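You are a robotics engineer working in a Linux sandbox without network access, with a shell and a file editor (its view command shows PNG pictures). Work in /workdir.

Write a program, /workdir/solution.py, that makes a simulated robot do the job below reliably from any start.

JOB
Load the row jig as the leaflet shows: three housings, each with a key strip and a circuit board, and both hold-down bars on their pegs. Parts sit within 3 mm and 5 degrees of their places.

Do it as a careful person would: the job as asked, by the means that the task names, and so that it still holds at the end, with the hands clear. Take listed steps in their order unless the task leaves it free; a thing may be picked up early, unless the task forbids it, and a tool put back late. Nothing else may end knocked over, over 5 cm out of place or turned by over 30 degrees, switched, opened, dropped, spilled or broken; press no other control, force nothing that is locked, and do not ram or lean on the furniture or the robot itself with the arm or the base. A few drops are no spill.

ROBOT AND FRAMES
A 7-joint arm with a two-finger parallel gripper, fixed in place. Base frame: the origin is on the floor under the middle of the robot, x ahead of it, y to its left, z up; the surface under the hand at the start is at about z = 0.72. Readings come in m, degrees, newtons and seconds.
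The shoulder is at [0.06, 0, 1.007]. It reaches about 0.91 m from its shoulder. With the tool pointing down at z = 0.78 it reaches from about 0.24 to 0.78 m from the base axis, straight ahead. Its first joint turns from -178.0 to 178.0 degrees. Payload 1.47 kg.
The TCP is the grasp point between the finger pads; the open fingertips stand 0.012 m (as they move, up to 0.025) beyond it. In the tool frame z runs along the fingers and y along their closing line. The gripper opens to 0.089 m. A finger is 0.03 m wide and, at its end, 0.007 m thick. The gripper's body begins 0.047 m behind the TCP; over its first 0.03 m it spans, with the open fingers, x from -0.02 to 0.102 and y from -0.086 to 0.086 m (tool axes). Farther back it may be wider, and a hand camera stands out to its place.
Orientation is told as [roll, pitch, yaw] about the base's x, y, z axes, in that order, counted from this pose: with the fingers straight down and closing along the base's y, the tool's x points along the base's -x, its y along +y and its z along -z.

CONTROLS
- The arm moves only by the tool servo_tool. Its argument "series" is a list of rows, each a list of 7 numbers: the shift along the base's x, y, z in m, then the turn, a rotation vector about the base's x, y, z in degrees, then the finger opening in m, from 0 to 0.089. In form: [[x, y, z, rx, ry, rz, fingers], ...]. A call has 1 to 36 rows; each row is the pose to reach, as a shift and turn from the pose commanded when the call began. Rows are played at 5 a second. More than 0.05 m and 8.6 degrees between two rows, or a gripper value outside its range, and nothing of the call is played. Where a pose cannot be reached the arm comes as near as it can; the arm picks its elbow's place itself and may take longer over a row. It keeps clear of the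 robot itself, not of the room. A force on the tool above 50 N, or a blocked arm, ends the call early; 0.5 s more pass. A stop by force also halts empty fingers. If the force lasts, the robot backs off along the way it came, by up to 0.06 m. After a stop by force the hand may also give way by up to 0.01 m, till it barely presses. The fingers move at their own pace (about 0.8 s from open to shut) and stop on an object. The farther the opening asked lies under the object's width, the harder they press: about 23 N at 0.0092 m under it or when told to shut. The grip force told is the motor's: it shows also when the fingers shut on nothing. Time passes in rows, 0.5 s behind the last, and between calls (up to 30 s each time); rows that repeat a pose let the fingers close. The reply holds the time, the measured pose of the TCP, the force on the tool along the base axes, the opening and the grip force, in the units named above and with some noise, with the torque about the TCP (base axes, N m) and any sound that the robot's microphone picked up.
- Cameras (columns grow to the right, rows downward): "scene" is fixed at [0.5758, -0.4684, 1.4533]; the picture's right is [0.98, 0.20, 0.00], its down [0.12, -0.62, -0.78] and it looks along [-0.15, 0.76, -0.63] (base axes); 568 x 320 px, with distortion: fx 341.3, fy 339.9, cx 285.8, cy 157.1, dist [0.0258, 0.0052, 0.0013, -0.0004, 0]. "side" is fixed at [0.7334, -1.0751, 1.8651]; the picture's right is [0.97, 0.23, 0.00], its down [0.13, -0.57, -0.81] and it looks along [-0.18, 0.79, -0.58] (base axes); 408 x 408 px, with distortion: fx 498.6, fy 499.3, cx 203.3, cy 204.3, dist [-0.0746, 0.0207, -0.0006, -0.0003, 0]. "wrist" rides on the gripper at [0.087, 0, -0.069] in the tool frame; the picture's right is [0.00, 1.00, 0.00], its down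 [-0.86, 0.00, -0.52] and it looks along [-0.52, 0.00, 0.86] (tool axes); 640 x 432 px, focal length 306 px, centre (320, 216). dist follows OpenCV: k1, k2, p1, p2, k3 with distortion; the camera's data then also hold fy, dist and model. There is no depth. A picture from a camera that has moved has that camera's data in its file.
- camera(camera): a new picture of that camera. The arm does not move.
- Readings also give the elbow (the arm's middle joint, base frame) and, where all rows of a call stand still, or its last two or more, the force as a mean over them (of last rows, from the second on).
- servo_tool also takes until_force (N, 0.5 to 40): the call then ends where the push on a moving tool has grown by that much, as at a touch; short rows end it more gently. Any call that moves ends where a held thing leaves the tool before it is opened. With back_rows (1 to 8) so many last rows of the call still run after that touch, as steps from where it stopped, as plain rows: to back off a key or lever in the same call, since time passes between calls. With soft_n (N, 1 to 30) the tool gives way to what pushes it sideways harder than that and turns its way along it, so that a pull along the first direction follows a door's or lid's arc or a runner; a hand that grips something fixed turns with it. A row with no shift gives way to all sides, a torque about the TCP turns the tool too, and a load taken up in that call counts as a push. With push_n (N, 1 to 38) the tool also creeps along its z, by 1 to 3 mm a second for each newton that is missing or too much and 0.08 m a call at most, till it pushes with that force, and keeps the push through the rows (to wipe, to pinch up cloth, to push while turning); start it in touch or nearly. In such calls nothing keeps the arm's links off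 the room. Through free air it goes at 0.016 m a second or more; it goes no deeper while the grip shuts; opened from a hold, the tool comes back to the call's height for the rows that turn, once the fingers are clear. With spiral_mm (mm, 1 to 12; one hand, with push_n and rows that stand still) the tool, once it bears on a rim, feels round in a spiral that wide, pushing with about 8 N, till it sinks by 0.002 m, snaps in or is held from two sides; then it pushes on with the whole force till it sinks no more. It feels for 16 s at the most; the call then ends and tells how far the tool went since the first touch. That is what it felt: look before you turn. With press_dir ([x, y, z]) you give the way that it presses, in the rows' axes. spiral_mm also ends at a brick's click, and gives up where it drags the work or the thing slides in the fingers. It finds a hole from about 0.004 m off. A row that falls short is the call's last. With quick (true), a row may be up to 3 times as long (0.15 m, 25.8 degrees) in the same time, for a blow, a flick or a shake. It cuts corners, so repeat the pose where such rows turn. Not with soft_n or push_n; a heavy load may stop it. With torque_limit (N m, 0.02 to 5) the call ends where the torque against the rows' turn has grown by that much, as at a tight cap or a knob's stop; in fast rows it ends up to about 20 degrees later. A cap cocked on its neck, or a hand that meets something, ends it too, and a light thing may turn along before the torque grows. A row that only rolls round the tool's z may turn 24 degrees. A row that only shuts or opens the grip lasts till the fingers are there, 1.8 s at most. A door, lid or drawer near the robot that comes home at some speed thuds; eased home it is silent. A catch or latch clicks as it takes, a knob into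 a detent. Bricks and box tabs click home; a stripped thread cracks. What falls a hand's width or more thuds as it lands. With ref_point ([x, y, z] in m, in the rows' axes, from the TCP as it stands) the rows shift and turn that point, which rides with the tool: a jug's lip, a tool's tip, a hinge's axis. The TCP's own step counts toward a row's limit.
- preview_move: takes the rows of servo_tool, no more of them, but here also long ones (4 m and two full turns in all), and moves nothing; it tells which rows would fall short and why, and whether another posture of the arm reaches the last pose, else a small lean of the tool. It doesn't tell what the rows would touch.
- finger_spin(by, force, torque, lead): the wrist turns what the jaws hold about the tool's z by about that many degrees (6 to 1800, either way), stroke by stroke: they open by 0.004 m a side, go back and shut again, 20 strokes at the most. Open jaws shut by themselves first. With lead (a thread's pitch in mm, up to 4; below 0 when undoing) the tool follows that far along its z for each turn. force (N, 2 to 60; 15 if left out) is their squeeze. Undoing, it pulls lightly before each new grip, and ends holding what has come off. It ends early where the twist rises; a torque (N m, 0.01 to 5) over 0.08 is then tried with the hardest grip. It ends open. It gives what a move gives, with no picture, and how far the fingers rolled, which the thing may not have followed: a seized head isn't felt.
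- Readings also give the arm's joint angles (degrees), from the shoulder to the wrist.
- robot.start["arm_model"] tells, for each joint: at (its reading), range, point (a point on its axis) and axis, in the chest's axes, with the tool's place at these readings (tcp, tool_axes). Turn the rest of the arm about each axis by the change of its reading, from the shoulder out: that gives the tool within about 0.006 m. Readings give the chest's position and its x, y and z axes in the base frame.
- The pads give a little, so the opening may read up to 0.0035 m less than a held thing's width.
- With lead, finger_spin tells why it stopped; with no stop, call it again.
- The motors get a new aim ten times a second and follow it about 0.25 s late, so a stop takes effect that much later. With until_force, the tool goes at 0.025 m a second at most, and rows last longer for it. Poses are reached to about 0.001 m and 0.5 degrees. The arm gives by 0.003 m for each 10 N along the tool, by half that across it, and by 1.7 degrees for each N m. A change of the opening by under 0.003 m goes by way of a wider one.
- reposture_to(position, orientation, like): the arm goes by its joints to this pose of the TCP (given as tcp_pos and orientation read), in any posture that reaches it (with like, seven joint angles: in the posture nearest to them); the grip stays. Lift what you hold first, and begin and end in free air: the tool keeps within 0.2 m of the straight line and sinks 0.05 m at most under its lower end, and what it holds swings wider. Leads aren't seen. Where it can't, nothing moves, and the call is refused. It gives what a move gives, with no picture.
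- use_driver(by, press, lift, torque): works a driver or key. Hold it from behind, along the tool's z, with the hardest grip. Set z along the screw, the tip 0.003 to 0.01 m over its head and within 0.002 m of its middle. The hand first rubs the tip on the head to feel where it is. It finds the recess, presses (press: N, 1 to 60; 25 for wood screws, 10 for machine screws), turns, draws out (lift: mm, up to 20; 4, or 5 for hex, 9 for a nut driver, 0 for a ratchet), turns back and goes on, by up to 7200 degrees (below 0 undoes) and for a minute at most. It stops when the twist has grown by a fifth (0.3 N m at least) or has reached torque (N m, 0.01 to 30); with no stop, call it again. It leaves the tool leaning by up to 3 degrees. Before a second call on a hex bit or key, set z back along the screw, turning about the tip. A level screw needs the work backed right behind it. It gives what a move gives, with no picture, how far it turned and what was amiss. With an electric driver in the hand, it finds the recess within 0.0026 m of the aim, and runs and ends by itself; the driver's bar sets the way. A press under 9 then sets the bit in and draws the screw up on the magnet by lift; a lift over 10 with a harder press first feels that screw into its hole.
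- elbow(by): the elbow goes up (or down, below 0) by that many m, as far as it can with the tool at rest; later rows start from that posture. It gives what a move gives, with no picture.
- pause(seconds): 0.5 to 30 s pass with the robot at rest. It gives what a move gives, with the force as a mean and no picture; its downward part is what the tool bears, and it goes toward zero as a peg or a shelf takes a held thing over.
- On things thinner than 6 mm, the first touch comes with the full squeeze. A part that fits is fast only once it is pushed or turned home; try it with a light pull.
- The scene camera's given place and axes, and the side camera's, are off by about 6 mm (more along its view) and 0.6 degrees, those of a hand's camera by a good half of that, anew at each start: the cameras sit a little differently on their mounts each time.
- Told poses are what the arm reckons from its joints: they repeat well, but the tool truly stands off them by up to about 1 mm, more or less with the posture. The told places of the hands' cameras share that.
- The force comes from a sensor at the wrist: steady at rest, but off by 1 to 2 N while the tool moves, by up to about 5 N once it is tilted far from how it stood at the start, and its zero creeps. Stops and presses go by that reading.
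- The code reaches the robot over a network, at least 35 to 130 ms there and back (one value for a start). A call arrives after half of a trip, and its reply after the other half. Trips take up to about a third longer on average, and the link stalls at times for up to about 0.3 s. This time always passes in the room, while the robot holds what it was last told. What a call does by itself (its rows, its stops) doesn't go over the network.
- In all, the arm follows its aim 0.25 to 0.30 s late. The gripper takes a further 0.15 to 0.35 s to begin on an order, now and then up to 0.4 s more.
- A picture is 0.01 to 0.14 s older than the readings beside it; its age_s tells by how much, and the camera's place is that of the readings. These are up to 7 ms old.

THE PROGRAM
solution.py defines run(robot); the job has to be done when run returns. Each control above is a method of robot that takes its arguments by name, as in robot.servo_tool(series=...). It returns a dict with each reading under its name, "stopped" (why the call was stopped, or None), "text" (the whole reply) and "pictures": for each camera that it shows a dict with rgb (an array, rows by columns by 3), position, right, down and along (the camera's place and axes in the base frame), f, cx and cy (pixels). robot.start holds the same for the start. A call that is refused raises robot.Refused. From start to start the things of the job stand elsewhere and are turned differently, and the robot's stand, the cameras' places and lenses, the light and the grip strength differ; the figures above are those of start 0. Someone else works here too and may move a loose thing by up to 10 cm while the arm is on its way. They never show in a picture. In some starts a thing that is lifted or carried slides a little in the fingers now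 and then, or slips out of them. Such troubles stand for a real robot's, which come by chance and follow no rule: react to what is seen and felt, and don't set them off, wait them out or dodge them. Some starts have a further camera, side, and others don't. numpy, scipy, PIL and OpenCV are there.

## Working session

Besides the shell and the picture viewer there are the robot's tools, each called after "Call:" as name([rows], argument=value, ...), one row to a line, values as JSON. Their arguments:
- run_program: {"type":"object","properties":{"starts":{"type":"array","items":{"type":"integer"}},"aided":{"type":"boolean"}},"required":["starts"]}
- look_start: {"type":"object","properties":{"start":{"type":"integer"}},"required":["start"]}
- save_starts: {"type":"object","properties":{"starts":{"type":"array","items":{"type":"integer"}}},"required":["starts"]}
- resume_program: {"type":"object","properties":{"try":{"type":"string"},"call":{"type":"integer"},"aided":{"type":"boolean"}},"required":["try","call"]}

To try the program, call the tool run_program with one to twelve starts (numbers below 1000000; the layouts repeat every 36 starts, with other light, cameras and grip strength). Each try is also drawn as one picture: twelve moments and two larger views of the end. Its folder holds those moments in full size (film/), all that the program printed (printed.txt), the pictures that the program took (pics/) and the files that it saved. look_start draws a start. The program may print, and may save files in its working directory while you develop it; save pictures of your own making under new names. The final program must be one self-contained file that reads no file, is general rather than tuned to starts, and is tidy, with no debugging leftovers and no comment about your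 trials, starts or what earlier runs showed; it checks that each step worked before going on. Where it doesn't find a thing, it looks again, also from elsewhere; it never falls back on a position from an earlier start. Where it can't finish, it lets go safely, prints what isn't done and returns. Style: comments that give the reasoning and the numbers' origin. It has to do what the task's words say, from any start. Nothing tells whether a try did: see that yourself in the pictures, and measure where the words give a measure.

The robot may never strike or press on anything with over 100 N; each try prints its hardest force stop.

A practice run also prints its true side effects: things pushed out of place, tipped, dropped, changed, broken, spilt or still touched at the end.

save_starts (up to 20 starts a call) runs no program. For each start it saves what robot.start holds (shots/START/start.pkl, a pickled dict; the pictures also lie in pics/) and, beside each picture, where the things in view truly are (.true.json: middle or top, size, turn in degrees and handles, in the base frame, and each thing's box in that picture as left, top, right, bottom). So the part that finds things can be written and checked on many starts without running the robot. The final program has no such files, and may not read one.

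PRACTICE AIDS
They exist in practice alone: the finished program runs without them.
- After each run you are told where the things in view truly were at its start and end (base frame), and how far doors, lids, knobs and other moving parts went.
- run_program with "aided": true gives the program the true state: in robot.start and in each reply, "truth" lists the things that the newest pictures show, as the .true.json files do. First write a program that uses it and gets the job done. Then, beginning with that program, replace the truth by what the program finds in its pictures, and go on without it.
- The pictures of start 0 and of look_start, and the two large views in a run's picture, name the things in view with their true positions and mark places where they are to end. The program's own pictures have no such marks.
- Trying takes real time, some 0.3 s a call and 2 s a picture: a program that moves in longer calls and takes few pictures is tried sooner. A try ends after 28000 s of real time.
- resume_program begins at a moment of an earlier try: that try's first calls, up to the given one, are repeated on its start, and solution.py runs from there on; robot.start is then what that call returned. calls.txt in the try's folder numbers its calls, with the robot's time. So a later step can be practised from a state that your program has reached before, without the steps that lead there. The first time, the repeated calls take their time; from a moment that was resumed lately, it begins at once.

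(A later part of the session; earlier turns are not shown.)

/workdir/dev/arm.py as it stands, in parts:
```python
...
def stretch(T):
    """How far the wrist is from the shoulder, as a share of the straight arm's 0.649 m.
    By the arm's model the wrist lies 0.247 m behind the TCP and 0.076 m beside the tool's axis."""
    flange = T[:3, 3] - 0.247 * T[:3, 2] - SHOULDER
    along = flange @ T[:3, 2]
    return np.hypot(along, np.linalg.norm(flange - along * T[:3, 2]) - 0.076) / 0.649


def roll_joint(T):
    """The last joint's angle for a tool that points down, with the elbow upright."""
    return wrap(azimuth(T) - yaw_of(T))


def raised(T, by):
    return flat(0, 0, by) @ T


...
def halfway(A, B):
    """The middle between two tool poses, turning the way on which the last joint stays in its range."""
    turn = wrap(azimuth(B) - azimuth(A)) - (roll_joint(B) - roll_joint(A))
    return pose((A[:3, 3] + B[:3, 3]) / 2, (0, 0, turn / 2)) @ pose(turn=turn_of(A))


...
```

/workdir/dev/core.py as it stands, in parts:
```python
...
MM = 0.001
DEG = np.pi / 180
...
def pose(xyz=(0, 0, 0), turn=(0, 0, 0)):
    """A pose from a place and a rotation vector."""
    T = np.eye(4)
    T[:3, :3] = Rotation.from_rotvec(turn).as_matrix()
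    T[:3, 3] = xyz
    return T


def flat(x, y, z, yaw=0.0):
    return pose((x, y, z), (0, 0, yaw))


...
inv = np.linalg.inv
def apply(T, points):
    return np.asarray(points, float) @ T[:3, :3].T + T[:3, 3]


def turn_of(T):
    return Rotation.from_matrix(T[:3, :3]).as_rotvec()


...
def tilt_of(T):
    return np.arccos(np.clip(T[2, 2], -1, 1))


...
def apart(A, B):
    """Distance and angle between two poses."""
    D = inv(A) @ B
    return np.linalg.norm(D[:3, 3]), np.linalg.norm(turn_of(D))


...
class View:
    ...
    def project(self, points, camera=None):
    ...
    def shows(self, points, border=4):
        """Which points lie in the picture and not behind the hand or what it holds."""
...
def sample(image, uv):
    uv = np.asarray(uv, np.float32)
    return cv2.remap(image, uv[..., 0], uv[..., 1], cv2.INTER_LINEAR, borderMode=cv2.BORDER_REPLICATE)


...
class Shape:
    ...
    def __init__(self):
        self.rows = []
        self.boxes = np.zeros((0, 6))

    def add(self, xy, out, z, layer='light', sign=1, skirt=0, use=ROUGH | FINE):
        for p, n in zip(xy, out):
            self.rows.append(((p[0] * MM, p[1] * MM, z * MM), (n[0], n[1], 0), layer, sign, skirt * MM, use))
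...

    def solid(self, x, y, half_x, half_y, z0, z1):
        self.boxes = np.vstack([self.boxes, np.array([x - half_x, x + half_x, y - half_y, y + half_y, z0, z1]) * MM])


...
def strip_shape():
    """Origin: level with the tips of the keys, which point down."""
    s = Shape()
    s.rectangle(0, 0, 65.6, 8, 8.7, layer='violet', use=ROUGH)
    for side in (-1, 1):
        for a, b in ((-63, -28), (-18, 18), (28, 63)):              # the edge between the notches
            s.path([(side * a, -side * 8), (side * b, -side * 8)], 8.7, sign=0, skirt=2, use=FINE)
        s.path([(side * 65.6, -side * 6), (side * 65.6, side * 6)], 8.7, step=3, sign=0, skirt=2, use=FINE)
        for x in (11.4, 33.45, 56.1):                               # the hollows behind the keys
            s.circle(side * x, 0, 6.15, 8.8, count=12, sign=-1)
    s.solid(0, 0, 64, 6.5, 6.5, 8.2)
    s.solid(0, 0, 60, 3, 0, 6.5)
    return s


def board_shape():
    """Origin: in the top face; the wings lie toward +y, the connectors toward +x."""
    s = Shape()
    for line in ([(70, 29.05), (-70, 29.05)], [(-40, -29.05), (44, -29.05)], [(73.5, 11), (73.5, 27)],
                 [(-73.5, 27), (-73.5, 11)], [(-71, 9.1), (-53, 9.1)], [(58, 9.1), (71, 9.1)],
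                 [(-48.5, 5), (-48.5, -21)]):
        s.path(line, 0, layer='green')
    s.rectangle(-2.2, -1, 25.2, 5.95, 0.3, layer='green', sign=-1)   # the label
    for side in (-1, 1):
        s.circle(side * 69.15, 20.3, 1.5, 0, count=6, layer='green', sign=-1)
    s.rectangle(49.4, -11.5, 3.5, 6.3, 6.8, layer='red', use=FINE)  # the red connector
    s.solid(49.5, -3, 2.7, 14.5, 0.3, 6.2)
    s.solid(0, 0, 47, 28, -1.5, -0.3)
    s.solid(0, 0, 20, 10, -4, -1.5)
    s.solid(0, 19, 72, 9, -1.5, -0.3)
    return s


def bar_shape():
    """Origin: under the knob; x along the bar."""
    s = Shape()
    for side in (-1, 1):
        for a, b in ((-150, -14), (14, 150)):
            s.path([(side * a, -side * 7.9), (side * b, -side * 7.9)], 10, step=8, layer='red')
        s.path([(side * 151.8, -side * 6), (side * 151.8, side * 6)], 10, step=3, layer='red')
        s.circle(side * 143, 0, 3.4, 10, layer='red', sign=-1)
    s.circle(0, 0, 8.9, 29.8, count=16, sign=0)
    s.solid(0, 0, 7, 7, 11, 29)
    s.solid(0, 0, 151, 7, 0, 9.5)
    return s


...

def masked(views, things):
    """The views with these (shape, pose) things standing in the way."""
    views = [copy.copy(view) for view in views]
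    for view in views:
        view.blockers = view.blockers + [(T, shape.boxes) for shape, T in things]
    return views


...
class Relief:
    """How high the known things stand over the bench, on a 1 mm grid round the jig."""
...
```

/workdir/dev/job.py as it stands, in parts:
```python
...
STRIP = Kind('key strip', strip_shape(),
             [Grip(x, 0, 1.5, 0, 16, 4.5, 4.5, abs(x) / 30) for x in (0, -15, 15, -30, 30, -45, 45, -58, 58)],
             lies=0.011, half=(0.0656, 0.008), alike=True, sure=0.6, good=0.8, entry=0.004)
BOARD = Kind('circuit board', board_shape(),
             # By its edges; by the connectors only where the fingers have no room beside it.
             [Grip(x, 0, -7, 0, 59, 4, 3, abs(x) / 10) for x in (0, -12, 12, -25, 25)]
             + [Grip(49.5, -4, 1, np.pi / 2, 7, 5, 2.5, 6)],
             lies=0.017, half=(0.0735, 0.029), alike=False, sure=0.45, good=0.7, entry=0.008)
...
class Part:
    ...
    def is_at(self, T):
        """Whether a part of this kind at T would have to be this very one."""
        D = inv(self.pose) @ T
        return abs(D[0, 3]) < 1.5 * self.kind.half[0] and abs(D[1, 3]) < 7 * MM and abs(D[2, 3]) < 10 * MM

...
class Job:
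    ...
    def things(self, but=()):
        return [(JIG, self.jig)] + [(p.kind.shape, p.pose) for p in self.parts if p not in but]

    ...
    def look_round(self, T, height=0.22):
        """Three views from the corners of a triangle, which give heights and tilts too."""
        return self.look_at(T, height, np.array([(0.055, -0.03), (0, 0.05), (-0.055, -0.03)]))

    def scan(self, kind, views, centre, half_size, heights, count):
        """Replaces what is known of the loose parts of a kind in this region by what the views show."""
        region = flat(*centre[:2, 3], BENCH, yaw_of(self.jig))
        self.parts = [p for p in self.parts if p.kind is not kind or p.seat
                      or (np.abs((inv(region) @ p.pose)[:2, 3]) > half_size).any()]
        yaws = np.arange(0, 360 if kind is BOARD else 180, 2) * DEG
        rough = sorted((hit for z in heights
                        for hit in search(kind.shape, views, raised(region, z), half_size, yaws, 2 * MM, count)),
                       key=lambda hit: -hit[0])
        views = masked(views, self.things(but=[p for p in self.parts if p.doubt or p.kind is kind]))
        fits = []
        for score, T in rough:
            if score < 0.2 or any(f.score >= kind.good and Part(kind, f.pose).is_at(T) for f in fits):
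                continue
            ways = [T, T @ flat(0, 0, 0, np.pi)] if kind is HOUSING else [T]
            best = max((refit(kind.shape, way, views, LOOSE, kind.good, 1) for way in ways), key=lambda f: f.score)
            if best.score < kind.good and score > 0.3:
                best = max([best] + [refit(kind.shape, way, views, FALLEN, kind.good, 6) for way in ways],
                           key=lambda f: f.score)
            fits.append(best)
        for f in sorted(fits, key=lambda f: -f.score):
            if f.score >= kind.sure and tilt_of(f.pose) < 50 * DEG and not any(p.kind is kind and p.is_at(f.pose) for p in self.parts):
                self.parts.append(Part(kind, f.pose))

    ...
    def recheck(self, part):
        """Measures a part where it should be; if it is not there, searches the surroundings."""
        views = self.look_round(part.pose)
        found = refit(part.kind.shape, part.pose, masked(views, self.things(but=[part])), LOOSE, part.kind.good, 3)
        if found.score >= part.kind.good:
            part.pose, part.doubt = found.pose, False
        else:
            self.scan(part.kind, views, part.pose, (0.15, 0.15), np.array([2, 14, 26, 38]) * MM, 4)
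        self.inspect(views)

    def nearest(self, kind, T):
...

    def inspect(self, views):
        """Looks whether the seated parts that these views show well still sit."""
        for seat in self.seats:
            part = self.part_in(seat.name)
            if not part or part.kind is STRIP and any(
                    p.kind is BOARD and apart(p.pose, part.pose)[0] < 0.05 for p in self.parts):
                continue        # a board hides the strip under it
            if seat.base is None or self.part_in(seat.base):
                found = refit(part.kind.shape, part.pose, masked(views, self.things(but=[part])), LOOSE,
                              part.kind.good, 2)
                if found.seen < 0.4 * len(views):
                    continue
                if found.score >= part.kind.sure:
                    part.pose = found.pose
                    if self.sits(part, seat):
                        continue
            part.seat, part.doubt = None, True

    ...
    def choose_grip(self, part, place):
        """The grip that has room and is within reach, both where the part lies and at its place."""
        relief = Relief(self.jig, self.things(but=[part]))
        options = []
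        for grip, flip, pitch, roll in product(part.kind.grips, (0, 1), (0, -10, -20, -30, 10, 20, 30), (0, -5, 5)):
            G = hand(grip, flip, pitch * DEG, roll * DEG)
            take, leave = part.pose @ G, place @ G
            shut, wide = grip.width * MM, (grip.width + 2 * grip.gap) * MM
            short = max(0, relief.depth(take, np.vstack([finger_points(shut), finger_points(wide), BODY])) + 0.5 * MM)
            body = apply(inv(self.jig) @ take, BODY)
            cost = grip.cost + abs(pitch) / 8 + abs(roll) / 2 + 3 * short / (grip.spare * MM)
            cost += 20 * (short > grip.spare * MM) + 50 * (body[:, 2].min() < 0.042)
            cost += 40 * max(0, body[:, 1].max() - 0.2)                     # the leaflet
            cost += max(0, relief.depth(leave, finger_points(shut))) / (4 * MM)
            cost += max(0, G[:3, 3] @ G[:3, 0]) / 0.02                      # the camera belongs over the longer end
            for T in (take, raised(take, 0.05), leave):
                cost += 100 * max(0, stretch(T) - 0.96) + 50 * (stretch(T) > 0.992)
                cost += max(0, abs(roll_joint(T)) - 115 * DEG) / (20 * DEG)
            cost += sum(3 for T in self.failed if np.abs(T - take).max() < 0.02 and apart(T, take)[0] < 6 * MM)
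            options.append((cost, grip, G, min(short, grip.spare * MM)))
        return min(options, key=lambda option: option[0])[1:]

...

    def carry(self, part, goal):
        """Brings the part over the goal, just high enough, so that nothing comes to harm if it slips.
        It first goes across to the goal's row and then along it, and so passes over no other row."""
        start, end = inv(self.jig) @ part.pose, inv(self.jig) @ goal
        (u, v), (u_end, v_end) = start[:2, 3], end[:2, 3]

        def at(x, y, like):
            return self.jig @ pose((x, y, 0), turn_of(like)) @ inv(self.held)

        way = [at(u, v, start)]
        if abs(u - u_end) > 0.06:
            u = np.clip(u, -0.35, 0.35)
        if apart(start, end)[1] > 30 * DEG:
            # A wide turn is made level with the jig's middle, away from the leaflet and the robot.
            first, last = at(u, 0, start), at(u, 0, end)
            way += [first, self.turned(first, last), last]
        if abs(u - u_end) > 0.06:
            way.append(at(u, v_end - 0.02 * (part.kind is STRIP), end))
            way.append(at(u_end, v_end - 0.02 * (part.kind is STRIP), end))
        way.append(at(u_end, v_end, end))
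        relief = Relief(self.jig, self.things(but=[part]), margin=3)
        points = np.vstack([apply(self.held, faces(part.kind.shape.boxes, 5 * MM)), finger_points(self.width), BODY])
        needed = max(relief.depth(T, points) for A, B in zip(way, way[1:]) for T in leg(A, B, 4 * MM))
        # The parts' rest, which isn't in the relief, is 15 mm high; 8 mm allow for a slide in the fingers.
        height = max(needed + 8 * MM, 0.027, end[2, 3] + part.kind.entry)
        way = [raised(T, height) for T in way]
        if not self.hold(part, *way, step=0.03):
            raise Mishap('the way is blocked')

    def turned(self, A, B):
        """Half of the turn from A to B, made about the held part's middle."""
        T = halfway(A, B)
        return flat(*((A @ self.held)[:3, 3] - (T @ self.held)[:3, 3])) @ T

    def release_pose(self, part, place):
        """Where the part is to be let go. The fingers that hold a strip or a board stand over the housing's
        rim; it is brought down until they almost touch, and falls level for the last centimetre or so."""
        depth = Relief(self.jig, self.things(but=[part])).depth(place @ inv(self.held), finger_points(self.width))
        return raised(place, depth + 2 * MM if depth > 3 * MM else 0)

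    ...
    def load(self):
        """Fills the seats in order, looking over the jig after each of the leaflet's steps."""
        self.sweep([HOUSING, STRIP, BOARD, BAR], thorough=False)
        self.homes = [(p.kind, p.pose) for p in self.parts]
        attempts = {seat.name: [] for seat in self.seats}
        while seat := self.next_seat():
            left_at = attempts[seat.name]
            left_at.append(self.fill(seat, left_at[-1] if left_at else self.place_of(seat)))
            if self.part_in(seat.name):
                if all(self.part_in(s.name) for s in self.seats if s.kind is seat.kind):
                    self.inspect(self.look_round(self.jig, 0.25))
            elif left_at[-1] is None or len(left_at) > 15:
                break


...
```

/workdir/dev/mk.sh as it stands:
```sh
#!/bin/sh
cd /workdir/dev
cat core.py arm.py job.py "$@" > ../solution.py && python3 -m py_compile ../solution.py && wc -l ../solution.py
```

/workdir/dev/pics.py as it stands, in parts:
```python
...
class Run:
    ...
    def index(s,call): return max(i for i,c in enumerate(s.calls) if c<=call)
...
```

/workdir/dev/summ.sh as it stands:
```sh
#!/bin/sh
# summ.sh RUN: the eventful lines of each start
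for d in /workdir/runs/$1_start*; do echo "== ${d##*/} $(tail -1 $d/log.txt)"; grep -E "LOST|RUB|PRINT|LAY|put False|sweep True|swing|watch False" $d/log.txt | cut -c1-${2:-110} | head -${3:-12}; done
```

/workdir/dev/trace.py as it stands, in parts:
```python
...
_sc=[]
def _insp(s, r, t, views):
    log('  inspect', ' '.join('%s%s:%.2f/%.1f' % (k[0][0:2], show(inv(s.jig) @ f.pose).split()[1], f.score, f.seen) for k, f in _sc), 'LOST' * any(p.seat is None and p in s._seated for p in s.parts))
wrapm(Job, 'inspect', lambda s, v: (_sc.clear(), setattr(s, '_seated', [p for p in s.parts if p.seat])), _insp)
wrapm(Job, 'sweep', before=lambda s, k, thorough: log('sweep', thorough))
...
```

View /workdir/view/a.png

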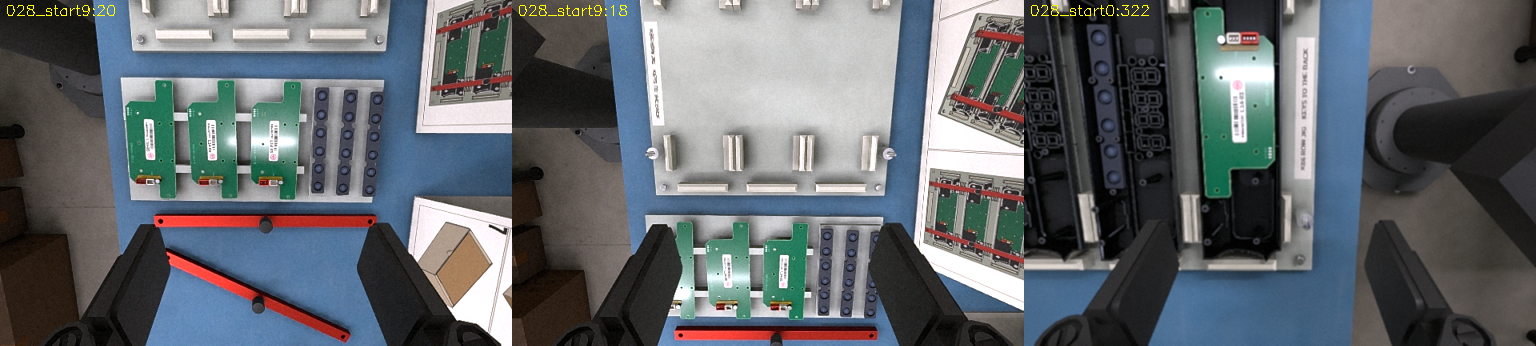

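```bash
cd /workdir/dev; cat > ed.py <<'EOF'
class F:
    def __init__(s,name): s.name='/workdir/dev/'+name; s.s=open(s.name).read()
    def rep(s,a,b,n=1):
        assert s.s.count(a)==n,(a,s.s.count(a)); s.s=s.s.replace(a,b)
    def between(s,a,b,new):
        i=s.s.index(a); j=s.s.index(b,i); s.s=s.s[:i]+new+s.s[j:]
    def save(s): open(s.name,'w').write(s.s)
EOF
python3 - <<'EOF'
from ed import F
c=F('core.py')
c.rep('''        self.boxes = np.zeros((0, 6))

    def add(''','''        self.boxes = np.zeros((0, 6))
        self.colour = None

    def add(''')
c.rep('''    def solid(self''','''    def paint(self, xs, ys, z, layer, least):
        """Points on its face, where the layer is at least so high: a third of what the part's colour gives."""
        self.colour = np.array(list(product(xs, ys, [z]))) * MM, layer, least

    def solid(self''')
c.rep('''    s.solid(0, 0, 64, 6.5, 6.5, 8.2)
''','''    s.paint((-45, -22, 0, 22, 45), (-2, 0, 2), 8.7, 'violet', 9)
    s.solid(0, 0, 64, 6.5, 6.5, 8.2)
''')
c.rep('''    s.solid(49.5, -3,''','''    s.paint(range(-40, 41, 10), (-18, 15, 24), 0, 'green', 12)
    s.solid(49.5, -3,''')
c.rep('''    s.solid(0, 0, 7, 7, 11, 29)
''','''    s.paint(range(-135, 136, 10), [0], 10, 'red', 40)
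    s.solid(0, 0, 7, 7, 11, 29)
''')
c.rep('''def masked(views''','''def has_colour(shape, T, views):
    """Other things have straight edges too; this asks whether the face between them is the part's."""
    if shape.colour is None:
        return True
    points, layer, least = shape.colour
    points = apply(T, points)
    values = np.concatenate([sample(v.layer(layer), v.project(points)[None])[0][v.shows(points)] for v in views])
    return len(values) > 0 and np.mean(values > least) > 0.4        # glare may whiten the rest


def masked(views''')
c.save()
j=F('job.py')
j.rep('''            if f.score >= kind.sure and tilt_of(f.pose) < 50 * DEG and not any(p.kind is kind and p.is_at(f.pose) for p in self.parts):
''','''            if (f.score >= kind.sure and f.seen > 0.6 and tilt_of(f.pose) < 50 * DEG
                    and has_colour(kind.shape, f.pose, views)
                    and not any(p.kind is kind and p.is_at(f.pose) for p in self.parts)):
''')
j.rep("        self.inspect(views)\n","        self.inspect(views, part.pose, 0.06)\n")
j.rep('''    def inspect(self, views):
        """Looks whether the seated parts that these views show well still sit."""''','''    def inspect(self, views, centre, radius):
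        """Looks whether the seated parts within this radius still sit."""''')
j.rep('''            if not part or part.kind is STRIP and any(
                    p.kind is BOARD and apart(p.pose, part.pose)[0] < 0.05 for p in self.parts):
                continue ''','''            if not part or apart(part.pose, centre)[0] > radius or part.kind is STRIP and any(
                    p.kind is BOARD and apart(p.pose, part.pose)[0] < 0.05 for p in self.parts):
                continue ''')
j.rep("self.inspect(self.look_round(self.jig, 0.25))","self.inspect(self.look_round(self.jig, 0.25), self.jig, 0.2)")
j.rep('''            for T in (take, raised(take, 0.05), leave):
                cost += 100 * max(0, stretch(T) - 0.96) + 50 * (stretch(T) > 0.992)
                cost += max(0, abs(roll_joint(T)) - 115 * DEG) / (20 * DEG)
''','''            # What cannot be brought all the way is set down and taken anew, so the taking counts most.
            for weight, poses in ((2, [take, raised(take, 0.05)]), (1, [leave] + [P @ G for P in route])):
                reach, twist = np.max([(stretch(T), abs(roll_joint(T))) for T in poses], 0)
                cost += weight * (150 * max(0, reach - 0.95) + 30 * (reach > 0.992))
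                cost += weight * max(0, twist - 115 * DEG) / (20 * DEG)
''')
j.rep('''        options = []
        for grip, flip''','''        route = [raised(P, 0.04) for P in self.route(part, place)]
        options = []
        for grip, flip''')
j.between("    def carry(self","        relief = Relief(self.jig, self.things(but=[part]), margin=3)",'''    def route(self, part, goal):
        """The corners of the part's way, at the bench's height. It first goes across to the goal's row
        and then along it, and so passes over no other row."""
        start, end = inv(self.jig) @ part.pose, inv(self.jig) @ goal
        (u, v), (u_end, v_end) = start[:2, 3], end[:2, 3]
        corners = [(u, v, start)]
        far = abs(u - u_end) > 0.06
        u = np.clip(u, -0.33, 0.33) if far else u
        if apart(start, end)[1] > 30 * DEG:
            # A wide turn is made level with the jig's middle, away from the leaflet and the robot.
            corners += [(u, 0, start), (u, 0, end)]
        if far:
            row = v_end - 0.02 * (part.kind is STRIP)       # a strip that slips should land inside its housing
            corners += [(u, row, end), (u_end, row, end)]
        return [self.jig @ pose((x, y, 0), turn_of(like)) for x, y, like in corners + [(u_end, v_end, end)]]

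    def carry(self, part, goal):
        """Brings the part over the goal, just high enough, so that nothing comes to harm if it slips."""
        corners = self.route(part, goal)
        way = [corners[0] @ inv(self.held)]
        for P in corners[1:]:
            T = P @ inv(self.held)
            if apart(way[-1], T)[1] > 30 * DEG:     # the turn is made about the part's middle
                middle = halfway(way[-1], T)
                way.append(flat(*(P - middle @ self.held)[:3, 3]) @ middle)
            way.append(T)
''')
j.rep("0.027, end[2, 3] + part.kind.entry)","0.027, goal[2, 3] - self.jig[2, 3] + part.kind.entry)")
j.between("    def turned(self","    def release_pose(","")
j.save()
t=F('trace.py')
t.rep("def _insp(s, r, t, views):","def _insp(s, r, t, *a):"); t.rep("lambda s, v: (_sc","lambda s, *a: (_sc"); t.save()
EOF
./mk.sh trace.py
```

```text
1278 ../solution.py
```

Call:
run_program(starts=[46,48,49,50,51,52])

```text
start 46: the program ran to its end; ended at 598 s after 459 calls; force stops 0; side effects: none; picture: runs/029_start46/film.png
truly, at the start (base frame, m): control panel housing middle [0.044, 0.516, 0.735], turned -47.0 degrees; rubber key strip middle [0.595, 0.28, 0.735], turned -42.0 degrees; display circuit board middle [0.452, 0.123, 0.738], turned -44.0 degrees; control panel housing middle [0.13, 0.613, 0.735], turned -44.0 degrees; rubber key strip middle [0.62, 0.303, 0.735], turned -43.0 degrees; display circuit board middle [0.505, 0.181, 0.738], turned -42.0 degrees; control panel housing middle [0.321, 0.756, 0.735], turned 56.0 degrees; rubber key strip middle [0.644, 0.326, 0.735], turned -42.0 degrees; display circuit board middle [0.558, 0.238, 0.738], turned -43.0 degrees; hold-down bar middle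 [0.617, 0.133, 0.735], turned -45.0 degrees; hold-down bar middle [0.69, 0.049, 0.735], turned -58.0 degrees
truly, at the end (base frame, m): control panel housing middle [0.292, 0.333, 0.745], turned -45.0 degrees; rubber key strip middle [0.307, 0.348, 0.737], turned -45.0 degrees; display circuit board middle [0.418, 0.459, 0.747], turned -44.0 degrees; control panel housing middle [0.354, 0.396, 0.745], turned -45.0 degrees; rubber key strip middle [0.369, 0.411, 0.737], turned -45.0 degrees; display circuit board middle [0.292, 0.334, 0.747], turned -45.0 degrees; control panel housing middle [0.417, 0.459, 0.745], turned -45.0 degrees; rubber key strip middle [0.432, 0.474, 0.737], turned -45.0 degrees; display circuit board middle [0.355, 0.397, 0.747], turned -45.0 degrees; hold-down bar middle [0.287, 0.462, 0.765], turned -45.0 degrees; hold-down bar middle [0.42, 0.33, 0.765], turned -45.0 degrees; leaflet middle [0.572, 0.601, 0.853], turned -45.0 degrees; foam parts rest middle [0.539, 0.216, 0.727], turned -43.0 degrees
truly, parts that move: mailer left inner wall turns from 90 (shut) to 0 (open) degrees: 0 at the start, 0 to 0 on the way, 0 at the end; mailer left wall top turns from 90 (shut) to 0 (open) degrees: 0 at the start, 0 to 0 on the way, 0 at the end
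['[459] PRINT The jig is loaded.\n']

start 48: the program ran to its end; ended at 853 s after 685 calls; force stops 0; side effects: none; picture: runs/029_start48/film.png
truly, at the start (base frame, m): control panel housing middle [0.011, 0.52, 0.735], turned -48.0 degrees; rubber key strip middle [0.568, 0.248, 0.735], turned -43.0 degrees; display circuit board middle [0.422, 0.093, 0.738], turned -45.0 degrees; control panel housing middle [0.102, 0.581, 0.735], turned -44.0 degrees; rubber key strip middle [0.593, 0.27, 0.735], turned -44.0 degrees; display circuit board middle [0.476, 0.15, 0.738], turned -42.0 degrees; control panel housing middle [0.165, 0.688, 0.735], turned -45.0 degrees; rubber key strip middle [0.617, 0.293, 0.735], turned -43.0 degrees; display circuit board middle [0.53, 0.206, 0.738], turned -44.0 degrees; hold-down bar middle [0.621, 0.077, 0.735], turned -46.0 degrees; hold-down bar middle [0.649, 0.031, 0.735], turned 139.0 degrees
truly, at the end (base frame, m): control panel housing middle [0.319, 0.361, 0.745], turned -45.0 degrees; rubber key strip middle [0.271, 0.313, 0.737], turned -45.0 degrees; display circuit board middle [0.256, 0.299, 0.747], turned -45.0 degrees; control panel housing middle [0.256, 0.299, 0.745], turned -45.0 degrees; rubber key strip middle [0.333, 0.376, 0.737], turned -45.0 degrees; display circuit board middle [0.382, 0.425, 0.747], turned -45.0 degrees; control panel housing middle [0.381, 0.424, 0.745], turned -45.0 degrees; rubber key strip middle [0.395, 0.439, 0.737], turned -45.0 degrees; display circuit board middle [0.319, 0.362, 0.747], turned -45.0 degrees; hold-down bar middle [0.252, 0.426, 0.765], turned -45.0 degrees; hold-down bar middle [0.384, 0.294, 0.765], turned 135.0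 degrees; leaflet middle [0.463, 0.631, 0.853], turned -43.0 degrees; foam parts rest middle [0.511, 0.185, 0.727], turned -44.0 degrees
truly, parts that move: mailer left inner wall turns from 90 (shut) to 0 (open) degrees: 0 at the start, 0 to 0 on the way, 0 at the end; mailer left wall top turns from 90 (shut) to 0 (open) degrees: 0 at the start, 0 to 0 on the way, 0 at the end
['[685] PRINT The jig is loaded.\n']

start 49: the program ran to its end; ended at 692 s after 533 calls; force stops 0; side effects: none; picture: runs/029_start49/film.png
truly, at the start (base frame, m): control panel housing middle [0.048, 0.445, 0.735], turned -41.0 degrees; rubber key strip middle [0.596, 0.203, 0.735], turned -47.0 degrees; display circuit board middle [0.439, 0.059, 0.738], turned -49.0 degrees; control panel housing middle [0.12, 0.553, 0.735], turned -43.0 degrees; rubber key strip middle [0.622, 0.224, 0.735], turned -48.0 degrees; display circuit board middle [0.497, 0.112, 0.738], turned -46.0 degrees; control panel housing middle [0.221, 0.641, 0.735], turned -47.0 degrees; rubber key strip middle [0.648, 0.246, 0.735], turned -47.0 degrees; display circuit board middle [0.555, 0.165, 0.738], turned -48.0 degrees; hold-down bar middle [0.683, -0.047, 0.735], turned -30.0 degrees; hold-down bar middle [0.641, 0.058, 0.735], turned -54.0 degrees
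truly, at the end (base frame, m): control panel housing middle [0.292, 0.263, 0.745], turned -45.0 degrees; rubber key strip middle [0.307, 0.278, 0.737], turned -45.0 degrees; display circuit board middle [0.293, 0.264, 0.747], turned -45.0 degrees; control panel housing middle [0.355, 0.326, 0.745], turned -45.0 degrees; rubber key strip middle [0.371, 0.341, 0.737], turned -45.0 degrees; display circuit board middle [0.418, 0.389, 0.747], turned -45.0 degrees; control panel housing middle [0.417, 0.388, 0.745], turned -45.0 degrees; rubber key strip middle [0.432, 0.403, 0.737], turned -45.0 degrees; display circuit board middle [0.357, 0.328, 0.747], turned -45.0 degrees; hold-down bar middle [0.42, 0.259, 0.765], turned -45.0 degrees; hold-down bar middle [0.288, 0.391, 0.765], turned -45.0 degrees; leaflet middle [0.585, 0.515, 0.853], turned -45.0 degrees; foam parts rest middle [0.534, 0.145, 0.727], turned -48.0 degrees
truly, parts that move: mailer left inner wall turns from 90 (shut) to 0 (open) degrees: 0 at the start, 0 to 0 on the way, 0 at the end; mailer left wall top turns from 90 (shut) to 0 (open) degrees: 0 at the start, 0 to 0 on the way, 0 at the end
['[533] PRINT The jig is loaded.\n']

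start 50: the program ran to its end; ended at 864 s after 679 calls; force stops 0; side effects: none; picture: runs/029_start50/film.png
truly, at the start (base frame, m): control panel housing middle [0.334, 0.406, 0.735], turned -92.0 degrees; rubber key strip middle [0.512, -0.183, 0.735], turned -84.0 degrees; display circuit board middle [0.301, -0.205, 0.738], turned -85.0 degrees; control panel housing middle [0.445, 0.403, 0.735], turned -92.0 degrees; rubber key strip middle [0.546, -0.182, 0.735], turned -85.0 degrees; display circuit board middle [0.379, -0.197, 0.738], turned -83.0 degrees; control panel housing middle [0.558, 0.39, 0.735], turned -91.0 degrees; rubber key strip middle [0.579, -0.181, 0.735], turned -84.0 degrees; display circuit board middle [0.456, -0.19, 0.738], turned -85.0 degrees; hold-down bar middle [0.409, -0.447, 0.735], turned 84.0 degrees; hold-down bar middle [0.468, -0.339, 0.735], turned -94.0 degrees; leaflet middle [0.724, 0.085, 0.853], turned -90.0 degrees
truly, at the end (base frame, m): control panel housing middle [0.343, 0.08, 0.745], turned -90.0 degrees; rubber key strip middle [0.365, 0.081, 0.737], turned -90.0 degrees; display circuit board middle [0.52, 0.082, 0.747], turned -90.0 degrees; control panel housing middle [0.431, 0.08, 0.745], turned -90.0 degrees; rubber key strip middle [0.452, 0.08, 0.737], turned -90.0 degrees; display circuit board middle [0.344, 0.081, 0.747], turned -89.0 degrees; control panel housing middle [0.519, 0.081, 0.745], turned -90.0 degrees; rubber key strip middle [0.54, 0.081, 0.737], turned -90.0 degrees; display circuit board middle [0.433, 0.08, 0.747], turned -90.0 degrees; hold-down bar middle [0.409, -0.447, 0.735], turned 84.0 degrees; hold-down bar middle [0.468, -0.339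, 0.735], turned -94.0 degrees; relay carton middle [0.5, -0.538, 0.73], turned -86.0 degrees; key carton middle [0.355, -0.545, 0.728], turned -2.0 degrees; leaflet middle [0.739, -0.465, 0.853], turned -90.0 degrees; foam parts rest middle [0.428, -0.194, 0.727], turned -84.0 degrees; mailer left inner wall middle [0.39, -0.646, 0.721], turned to 0.0 degrees (shut 90.0, open 0.0)
truly, parts that move: mailer left inner wall turns from 90 (shut) to 0 (open) degrees: 0 at the start, 0 to 0 on the way, 0 at the end; mailer left wall top turns from 90 (shut) to 0 (open) degrees: 0 at the start, 0 to 0 on the way, 0 at the end
['[679] PRINT Not in place: back housing, back circuit board, left hold-down bar, right hold-down bar.\n']

start 51: the program ran to its end; ended at 246 s after 143 calls; force stops 0; side effects: none; picture: runs/029_start51/film.png
truly, at the start (base frame, m): control panel housing middle [0.044, 0.481, 0.735], turned 143.0 degrees; rubber key strip middle [0.597, 0.199, 0.735], turned -47.0 degrees; display circuit board middle [0.44, 0.056, 0.738], turned -49.0 degrees; control panel housing middle [0.13, 0.547, 0.735], turned -47.0 degrees; rubber key strip middle [0.624, 0.22, 0.735], turned -48.0 degrees; display circuit board middle [0.498, 0.108, 0.738], turned -47.0 degrees; control panel housing middle [0.306, 0.705, 0.735], turned 42.0 degrees; rubber key strip middle [0.65, 0.241, 0.735], turned -48.0 degrees; display circuit board middle [0.556, 0.16, 0.738], turned -49.0 degrees; hold-down bar middle [0.648, 0.085, 0.735], turned -44.0 degrees; hold-down bar middle [0.735, -0.026, 0.735], turned 131.0 degrees; leaflet middle [0.565, 0.536, 0.853], turned -45.0 degrees
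truly, at the end (base frame, m): control panel housing middle [0.355, 0.326, 0.745], turned -45.0 degrees; rubber key strip middle [0.597, 0.199, 0.735], turned -47.0 degrees; display circuit board middle [0.44, 0.056, 0.738], turned -49.0 degrees; control panel housing middle [0.292, 0.263, 0.745], turned -45.0 degrees; rubber key strip middle [0.624, 0.22, 0.735], turned -48.0 degrees; display circuit board middle [0.498, 0.108, 0.738], turned -47.0 degrees; control panel housing middle [0.311, 0.718, 0.735], turned 43.0 degrees; rubber key strip middle [0.65, 0.241, 0.735], turned -48.0 degrees; display circuit board middle [0.556, 0.16, 0.738], turned -49.0 degrees; hold-down bar middle [0.648, 0.085, 0.735], turned -44.0 degrees; hold-down bar middle [0.735, -0.026, 0.735], turned 131.0 degrees; relay carton middle [0.84, -0.062, 0.73], turned -41.0 degrees; key carton middle [0.742, -0.17, 0.728], turned 43.0 degrees; leaflet middle [0.957, 0.158, 0.853], turned -45.0 degrees; foam parts rest middle [0.536, 0.14, 0.727], turned -48.0 degrees; mailer left inner wall middle [0.838, -0.216, 0.721], turned to 0.0 degrees (shut 90.0, open 0.0)
truly, parts that move: mailer left inner wall turns from 90 (shut) to 0 (open) degrees: 0 at the start, 0 to 0 on the way, 0 at the end; mailer left wall top turns from 90 (shut) to 0 (open) degrees: 0 at the start, 0 to 0 on the way, 0 at the end
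['[143] PRINT Not in place: back housing, front key strip, middle key strip, back key strip, front circuit board, middle circuit board, back circuit board, left hold-down bar, right hold-down bar.\n']

start 52: the program ran to its end; ended at 858 s after 572 calls; force stops 0; side effects: none; picture: runs/029_start52/film.png
truly, at the start (base frame, m): control panel housing middle [0.01, 0.509, 0.735], turned -35.0 degrees; rubber key strip middle [0.569, 0.244, 0.735], turned -44.0 degrees; display circuit board middle [0.42, 0.093, 0.738], turned -46.0 degrees; control panel housing middle [0.115, 0.585, 0.735], turned -46.0 degrees; rubber key strip middle [0.594, 0.266, 0.735], turned -46.0 degrees; display circuit board middle [0.475, 0.148, 0.738], turned -44.0 degrees; control panel housing middle [0.168, 0.682, 0.735], turned -42.0 degrees; rubber key strip middle [0.619, 0.288, 0.735], turned -45.0 degrees; display circuit board middle [0.53, 0.203, 0.738], turned -46.0 degrees; hold-down bar middle [0.58, 0.095, 0.735], turned -46.0 degrees; hold-down bar middle [0.648, -0.006, 0.735], turned 162.0 degrees; leaflet middle [0.501, 0.598, 0.853], turned -45.0 degrees; foam parts rest middle [0.511, 0.182, 0.727], turned -45.0 degrees
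truly, at the end (base frame, m): control panel housing middle [0.256, 0.3, 0.745], turned -45.0 degrees; rubber key strip middle [0.271, 0.314, 0.737], turned -45.0 degrees; display circuit board middle [0.257, 0.301, 0.747], turned -45.0 degrees; control panel housing middle [0.381, 0.424, 0.745], turned -45.0 degrees; rubber key strip middle [0.333, 0.376, 0.737], turned -45.0 degrees; display circuit board middle [0.381, 0.426, 0.747], turned -44.0 degrees; control panel housing middle [0.318, 0.361, 0.745], turned -45.0 degrees; rubber key strip middle [0.396, 0.439, 0.737], turned -45.0 degrees; display circuit board middle [0.318, 0.362, 0.747], turned -44.0 degrees; hold-down bar middle [0.252, 0.427, 0.765], turned -45.0 degrees; hold-down bar middle [0.384, 0.295, 0.765], turned 135.0 degrees; leaflet middle [0.501, 0.598, 0.853], turned -45.0 degrees; foam parts rest middle [0.511, 0.182, 0.727], turned -45.0 degrees
truly, parts that move: mailer left inner wall turns from 90 (shut) to 0 (open) degrees: 0 at the start, 0 to 0 on the way, 0 at the end; mailer left wall top turns from 90 (shut) to 0 (open) degrees: 0 at the start, 0 to 0 on the way, 0 at the end
['[572] PRINT The jig is loaded.\n']
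```

```bash
cd /workdir; dev/summ.sh 029 100 14; echo; sed -n '/FILL back housing/,$p' runs/029_start51/log.txt | cut -c1-170 | head -20
```

```text
== 029_start46 [459] end t 598.3 cpu 27
[321] PRINT middle circuit board: it slipped out of the fingers
[459] PRINT The jig is loaded.
== 029_start48 [685] end t 852.7 cpu 33
[307]   put False -0.0 -0.2 19.5 0.0 -0.4 0.4
[307]   LAY ASIDE
[429]   put False -0.1 0.2 22.6 -0.5 0.0 -0.3
[429]   LAY ASIDE
[680]     swing J [175.4, 31.3, -108.5, 148.8, 47.4, 29.2, -15.4]
[685] PRINT The jig is loaded.
== 029_start49 [533] end t 691.6 cpu 37
[133] PRINT front key strip: it slipped out of the fingers
[414] PRINT back circuit board: it slipped out of the fingers
[533] PRINT The jig is loaded.
== 029_start50 [679] end t 864.0 cpu 101
[366]   inspect ho-87.7:0.74/1.5 ho0.8:0.69/1.6 ho89.9:0.74/1.4 bo-86.3:0.83/2.8 bo2.3:0.80/3.0 LOST
[378]   inspect ho-87.7:0.74/1.5 ho0.7:0.71/1.6 ho89.8:0.72/1.4 bo-86.4:0.84/2.8 bo2.3:0.79/3.0 LOST
[390]   inspect ho-87.8:0.72/1.5 ho0.8:0.70/1.6 ho89.6:0.64/1.6 bo-86.2:0.84/2.8 bo2.2:0.79/3.0 LOST
[402]   inspect ho-87.7:0.75/1.5 ho0.7:0.68/1.6 ho89.7:0.68/1.6 bo-86.2:0.84/2.8 bo2.1:0.79/3.0 LOST
[426]   inspect ho-87.8:0.73/1.5 ho0.7:0.71/1.6 ho89.7:0.64/1.6 bo-86.3:0.84/2.8 bo2.2:0.79/3.0 LOST
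[438]   inspect ho-87.5:0.70/1.5 ho0.9:0.70/1.6 ho89.9:0.63/1.6 bo-86.4:0.84/2.8 bo2.2:0.79/3.0 LOST
[450]   inspect ho-87.7:0.78/1.5 ho0.7:0.71/1.6 ho89.7:0.62/1.6 bo-86.3:0.84/2.8 bo2.3:0.78/3.0 LOST
[462]   inspect ho-87.7:0.76/1.5 ho0.8:0.72/1.6 ho89.7:0.65/1.7 bo-86.2:0.85/2.8 bo2.3:0.78/3.0 LOST
[474]   inspect ho-87.8:0.74/1.5 ho0.6:0.73/1.6 ho89.5:0.63/1.8 bo-86.3:0.83/2.8 bo2.1:0.79/3.0 LOST
[486]   inspect ho-87.7:0.73/1.5 ho0.7:0.71/1.6 ho89.7:0.65/1.7 bo-86.2:0.83/2.8 bo2.2:0.78/3.0 LOST
[498]   inspect ho-87.7:0.77/1.5 ho0.8:0.70/1.6 ho89.9:0.67/1.6 bo-86.3:0.84/2.8 bo2.3:0.79/3.0 LOST
[510]   inspect ho-87.9:0.75/1.5 ho0.5:0.70/1.6 ho89.6:0.61/1.7 bo-86.4:0.84/2.8 bo2.1:0.78/3.0 LOST
[522]   inspect ho-87.7:0.77/1.5 ho0.7:0.70/1.6 ho89.6:0.62/1.7 bo-86.3:0.84/2.8 bo2.1:0.79/3.0 LOST
[534]   inspect ho-87.6:0.75/1.5 ho0.8:0.68/1.6 ho89.9:0.66/1.6 bo-86.4:0.83/2.8 bo2.2:0.79/3.0 LOST
== 029_start51 [143] end t 245.8 cpu 61
[92] PRINT back housing: it slipped out of the fingers
[107] PRINT back housing: it slipped out of the fingers
[114] sweep True
[143] PRINT Not in place: back housing, front key strip, middle key strip, back key strip, front cir
== 029_start52 [572] end t 857.9 cpu 165
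[72] sweep True
[141] sweep True
[230] sweep True
[428]   inspect ho-87.7:0.73/1.5 ho-0.3:0.64/1.7 ho90.0:0.63/1.6 bo-87.0:0.84/2.8 bo0.2:0.80/3.0 LOS
[528] sweep True
[549]     swing J [174.6, 37.9, -121.6, 143.8, 43.9, 43.4, -21.3]
[572] PRINT The jig is loaded.

[83] FILL back housing t 135.5
[83]   grip (-302.3 232.5 0.8 0.2 0.2 87.2) (-50, 0, 3, 0, 69.5) -53.2 0.0 23.9 0.0 10.0 180.0 short 0.0 stretch 0.907
[84]     elbow J3 -42.1 -> -42.1 None
[86]       fit 0.98 seen 0.75 (-302.1 233.3 0.1 0.2 0.1 87.2) d 0.8 -0.2 -0.8 -0.0 -0.1 -0.1
[91]     watch True (-301.6 233.4 19.1 0.3 -0.2 87.2) slide -0.1 -0.1 -0.5 0.0 -0.3 0.2 g 0.0696 J3,7 [-6.5, 32.9]
[92]     STOP stopped in row 8: the held thing left the tool; the commanded pose is  F [-0.3, 0.9, 0.0] g 0.0581 J [90.0, 30.2, -9.6, 111.5, -2.4, 30.9, 42.1]
[92] PRINT back housing: it slipped out of the fingers
[92] FILL back housing t 150.7
[92]   recheck housing (-301.2 87.4 37.6 0.4 -0.3 87.2)
[99]       fit 0.12 seen 2.54 (-307.6 96.7 21.6 -1.2 -1.3 85.4) d 8.9 6.7 -16.1 -1.6 -1.1 -1.8
[99]   scan housing cpu 2.2 ['(-303.1 198.5 -0.0 0.5 -0.1 86.8)']
[99]   inspect  
[99]   grip (-303.1 198.5 -0.0 0.5 -0.1 86.8) (-50, 0, 3, 0, 69.5) -50.0 0.0 21.6 0.0 -0.0 180.0 short 0.0 stretch 0.917
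[101]       fit 0.97 seen 0.74 (-303.1 198.6 -0.2 0.4 -0.1 86.8) d 0.1 0.0 -0.2 -0.0 0.0 -0.0
[106]     watch True (-302.6 198.6 19.3 0.9 0.0 86.7) slide -0.2 -0.4 -0.3 -0.1 0.0 -0.1 g 0.0693 J3,7 [-2.4, 30.3]
[107]     STOP stopped in row 8: the held thing left the tool; the commanded pose is  F [-0.7, 1.3, -0.5] g 0.0581 J [84.4, 29.0, -3.0, 110.9, 3.6, 39.3, 37.0]
[107] PRINT back housing: it slipped out of the fingers
[107] FILL back housing t 173.2
[107]   recheck housing (-304.0 49.5 37.5 1.1 -0.1 86.9)
[114]       fit 0.05 seen 2.44 (-304.6 48.5 28.1 -2.9 7.8 89.8) d -1.0 0.4 -9.4 -4.0 7.9 2.7
```

```bash
cd /workdir/dev; ls -la; wc -l core.py arm.py job.py; cat mk.sh; cat summ.sh
```

```text
total 412
drwxr-xr-x 2 agent agent  4096 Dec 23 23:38 .
drwxr-xr-x 9 agent agent  4096 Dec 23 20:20 ..
-rw-r--r-- 1 agent agent  5593 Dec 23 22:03 arm.py
-rw-r--r-- 1 agent agent  4278 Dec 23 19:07 ba.py
-rw-r--r-- 1 agent agent  3125 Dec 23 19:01 base.py
-rw-r--r-- 1 agent agent   923 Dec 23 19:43 brief.py
-rw-r--r-- 1 agent agent 23823 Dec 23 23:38 core.py
-rw-r--r-- 1 agent agent 10016 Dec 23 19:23 core_meas.py
-rw-r--r-- 1 agent agent 19051 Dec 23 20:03 core_v1.py
-rw-r--r-- 1 agent agent 19337 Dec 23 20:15 core_v2.py
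-rw-r--r-- 1 agent agent 63916 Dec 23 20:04 data.pkl
-rw-r--r-- 1 agent agent   922 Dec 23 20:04 dbg.py
-rw-r--r-- 1 agent agent   847 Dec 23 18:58 e1.py
-rw-r--r-- 1 agent agent  2085 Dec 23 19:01 e2.py
-rw-r--r-- 1 agent agent  1776 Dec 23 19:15 e3.py
-rw-r--r-- 1 agent agent   321 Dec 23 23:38 ed.py
-rw-r--r-- 1 agent agent  1214 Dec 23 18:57 geo.py
-rw-r--r-- 1 agent agent  1693 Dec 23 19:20 hous.pkl
-rw-r--r-- 1 agent agent 29951 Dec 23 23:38 job.py
-rw-r--r-- 1 agent agent 27365 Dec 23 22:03 job_v1.py
-rw-r--r-- 1 agent agent 22390 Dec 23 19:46 lib.py
-rw-r--r-- 1 agent agent    67 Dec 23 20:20 log.txt
-rw-r--r-- 1 agent agent  1295 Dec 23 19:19 m1.py
-rw-r--r-- 1 agent agent  4127 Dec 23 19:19 m2.py
-rw-r--r-- 1 agent agent  2084 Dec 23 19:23 meas.py
-rwxr-xr-x 1 agent agent   138 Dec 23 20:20 mk.sh
-rw-r--r-- 1 agent agent  1418 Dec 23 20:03 mkdata.py
-rw-r--r-- 1 agent agent   661 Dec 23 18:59 mont.py
-rw-r--r-- 1 agent agent  1646 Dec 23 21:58 p1.py
-rw-r--r-- 1 agent agent  1920 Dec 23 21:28 p2.py
-rw-r--r-- 1 agent agent  2556 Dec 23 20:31 pics.py
-rw-r--r-- 1 agent agent    86 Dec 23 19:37 quiet.py
-rw-r--r-- 1 agent agent  6084 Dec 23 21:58 st.py
-rw-r--r-- 1 agent agent   815 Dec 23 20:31 state.py
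-rwxr-xr-x 1 agent agent   259 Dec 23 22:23 summ.sh
-rw-r--r-- 1 agent agent   752 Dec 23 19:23 t1.py
-rw-r--r-- 1 agent agent   752 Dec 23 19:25 t2.py
-rw-r--r-- 1 agent agent   738 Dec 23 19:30 t3.py
-rw-r--r-- 1 agent agent   920 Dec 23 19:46 t4.py
-rw-r--r-- 1 agent agent   738 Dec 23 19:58 t5.py
-rw-r--r-- 1 agent agent  1193 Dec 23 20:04 t6.py
-rw-r--r-- 1 agent agent  1005 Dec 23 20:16 t7.py
-rw-r--r-- 1 agent agent   820 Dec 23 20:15 t8.py
-rw-r--r-- 1 agent agent  1283 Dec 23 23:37 t9.py
-rw-r--r-- 1 agent agent  5033 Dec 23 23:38 trace.py
-rw-r--r-- 1 agent agent  1426 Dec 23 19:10 vw.py
-rw-r--r-- 1 agent agent  2500 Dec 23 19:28 x1.py
-rw-r--r-- 1 agent agent   195 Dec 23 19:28 x1run.py
-rw-r--r-- 1 agent agent  3396 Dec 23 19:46 x2.py
-rw-r--r-- 1 agent agent  1055 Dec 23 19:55 x4.py
  505 core.py
  122 arm.py
  557 job.py
 1184 total
#!/bin/sh
cd /workdir/dev
cat core.py arm.py job.py "$@" > ../solution.py && python3 -m py_compile ../solution.py && wc -l ../solution.py
#!/bin/sh
# summ.sh RUN: the eventful lines of each start
for d in /workdir/runs/$1_start*; do echo "== ${d##*/} $(tail -1 $d/log.txt)"; grep -E "LOST|RUB|PRINT|LAY|put False|sweep True|swing|watch False" $d/log.txt | cut -c1-${2:-110} | head -${3:-12}; done
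```

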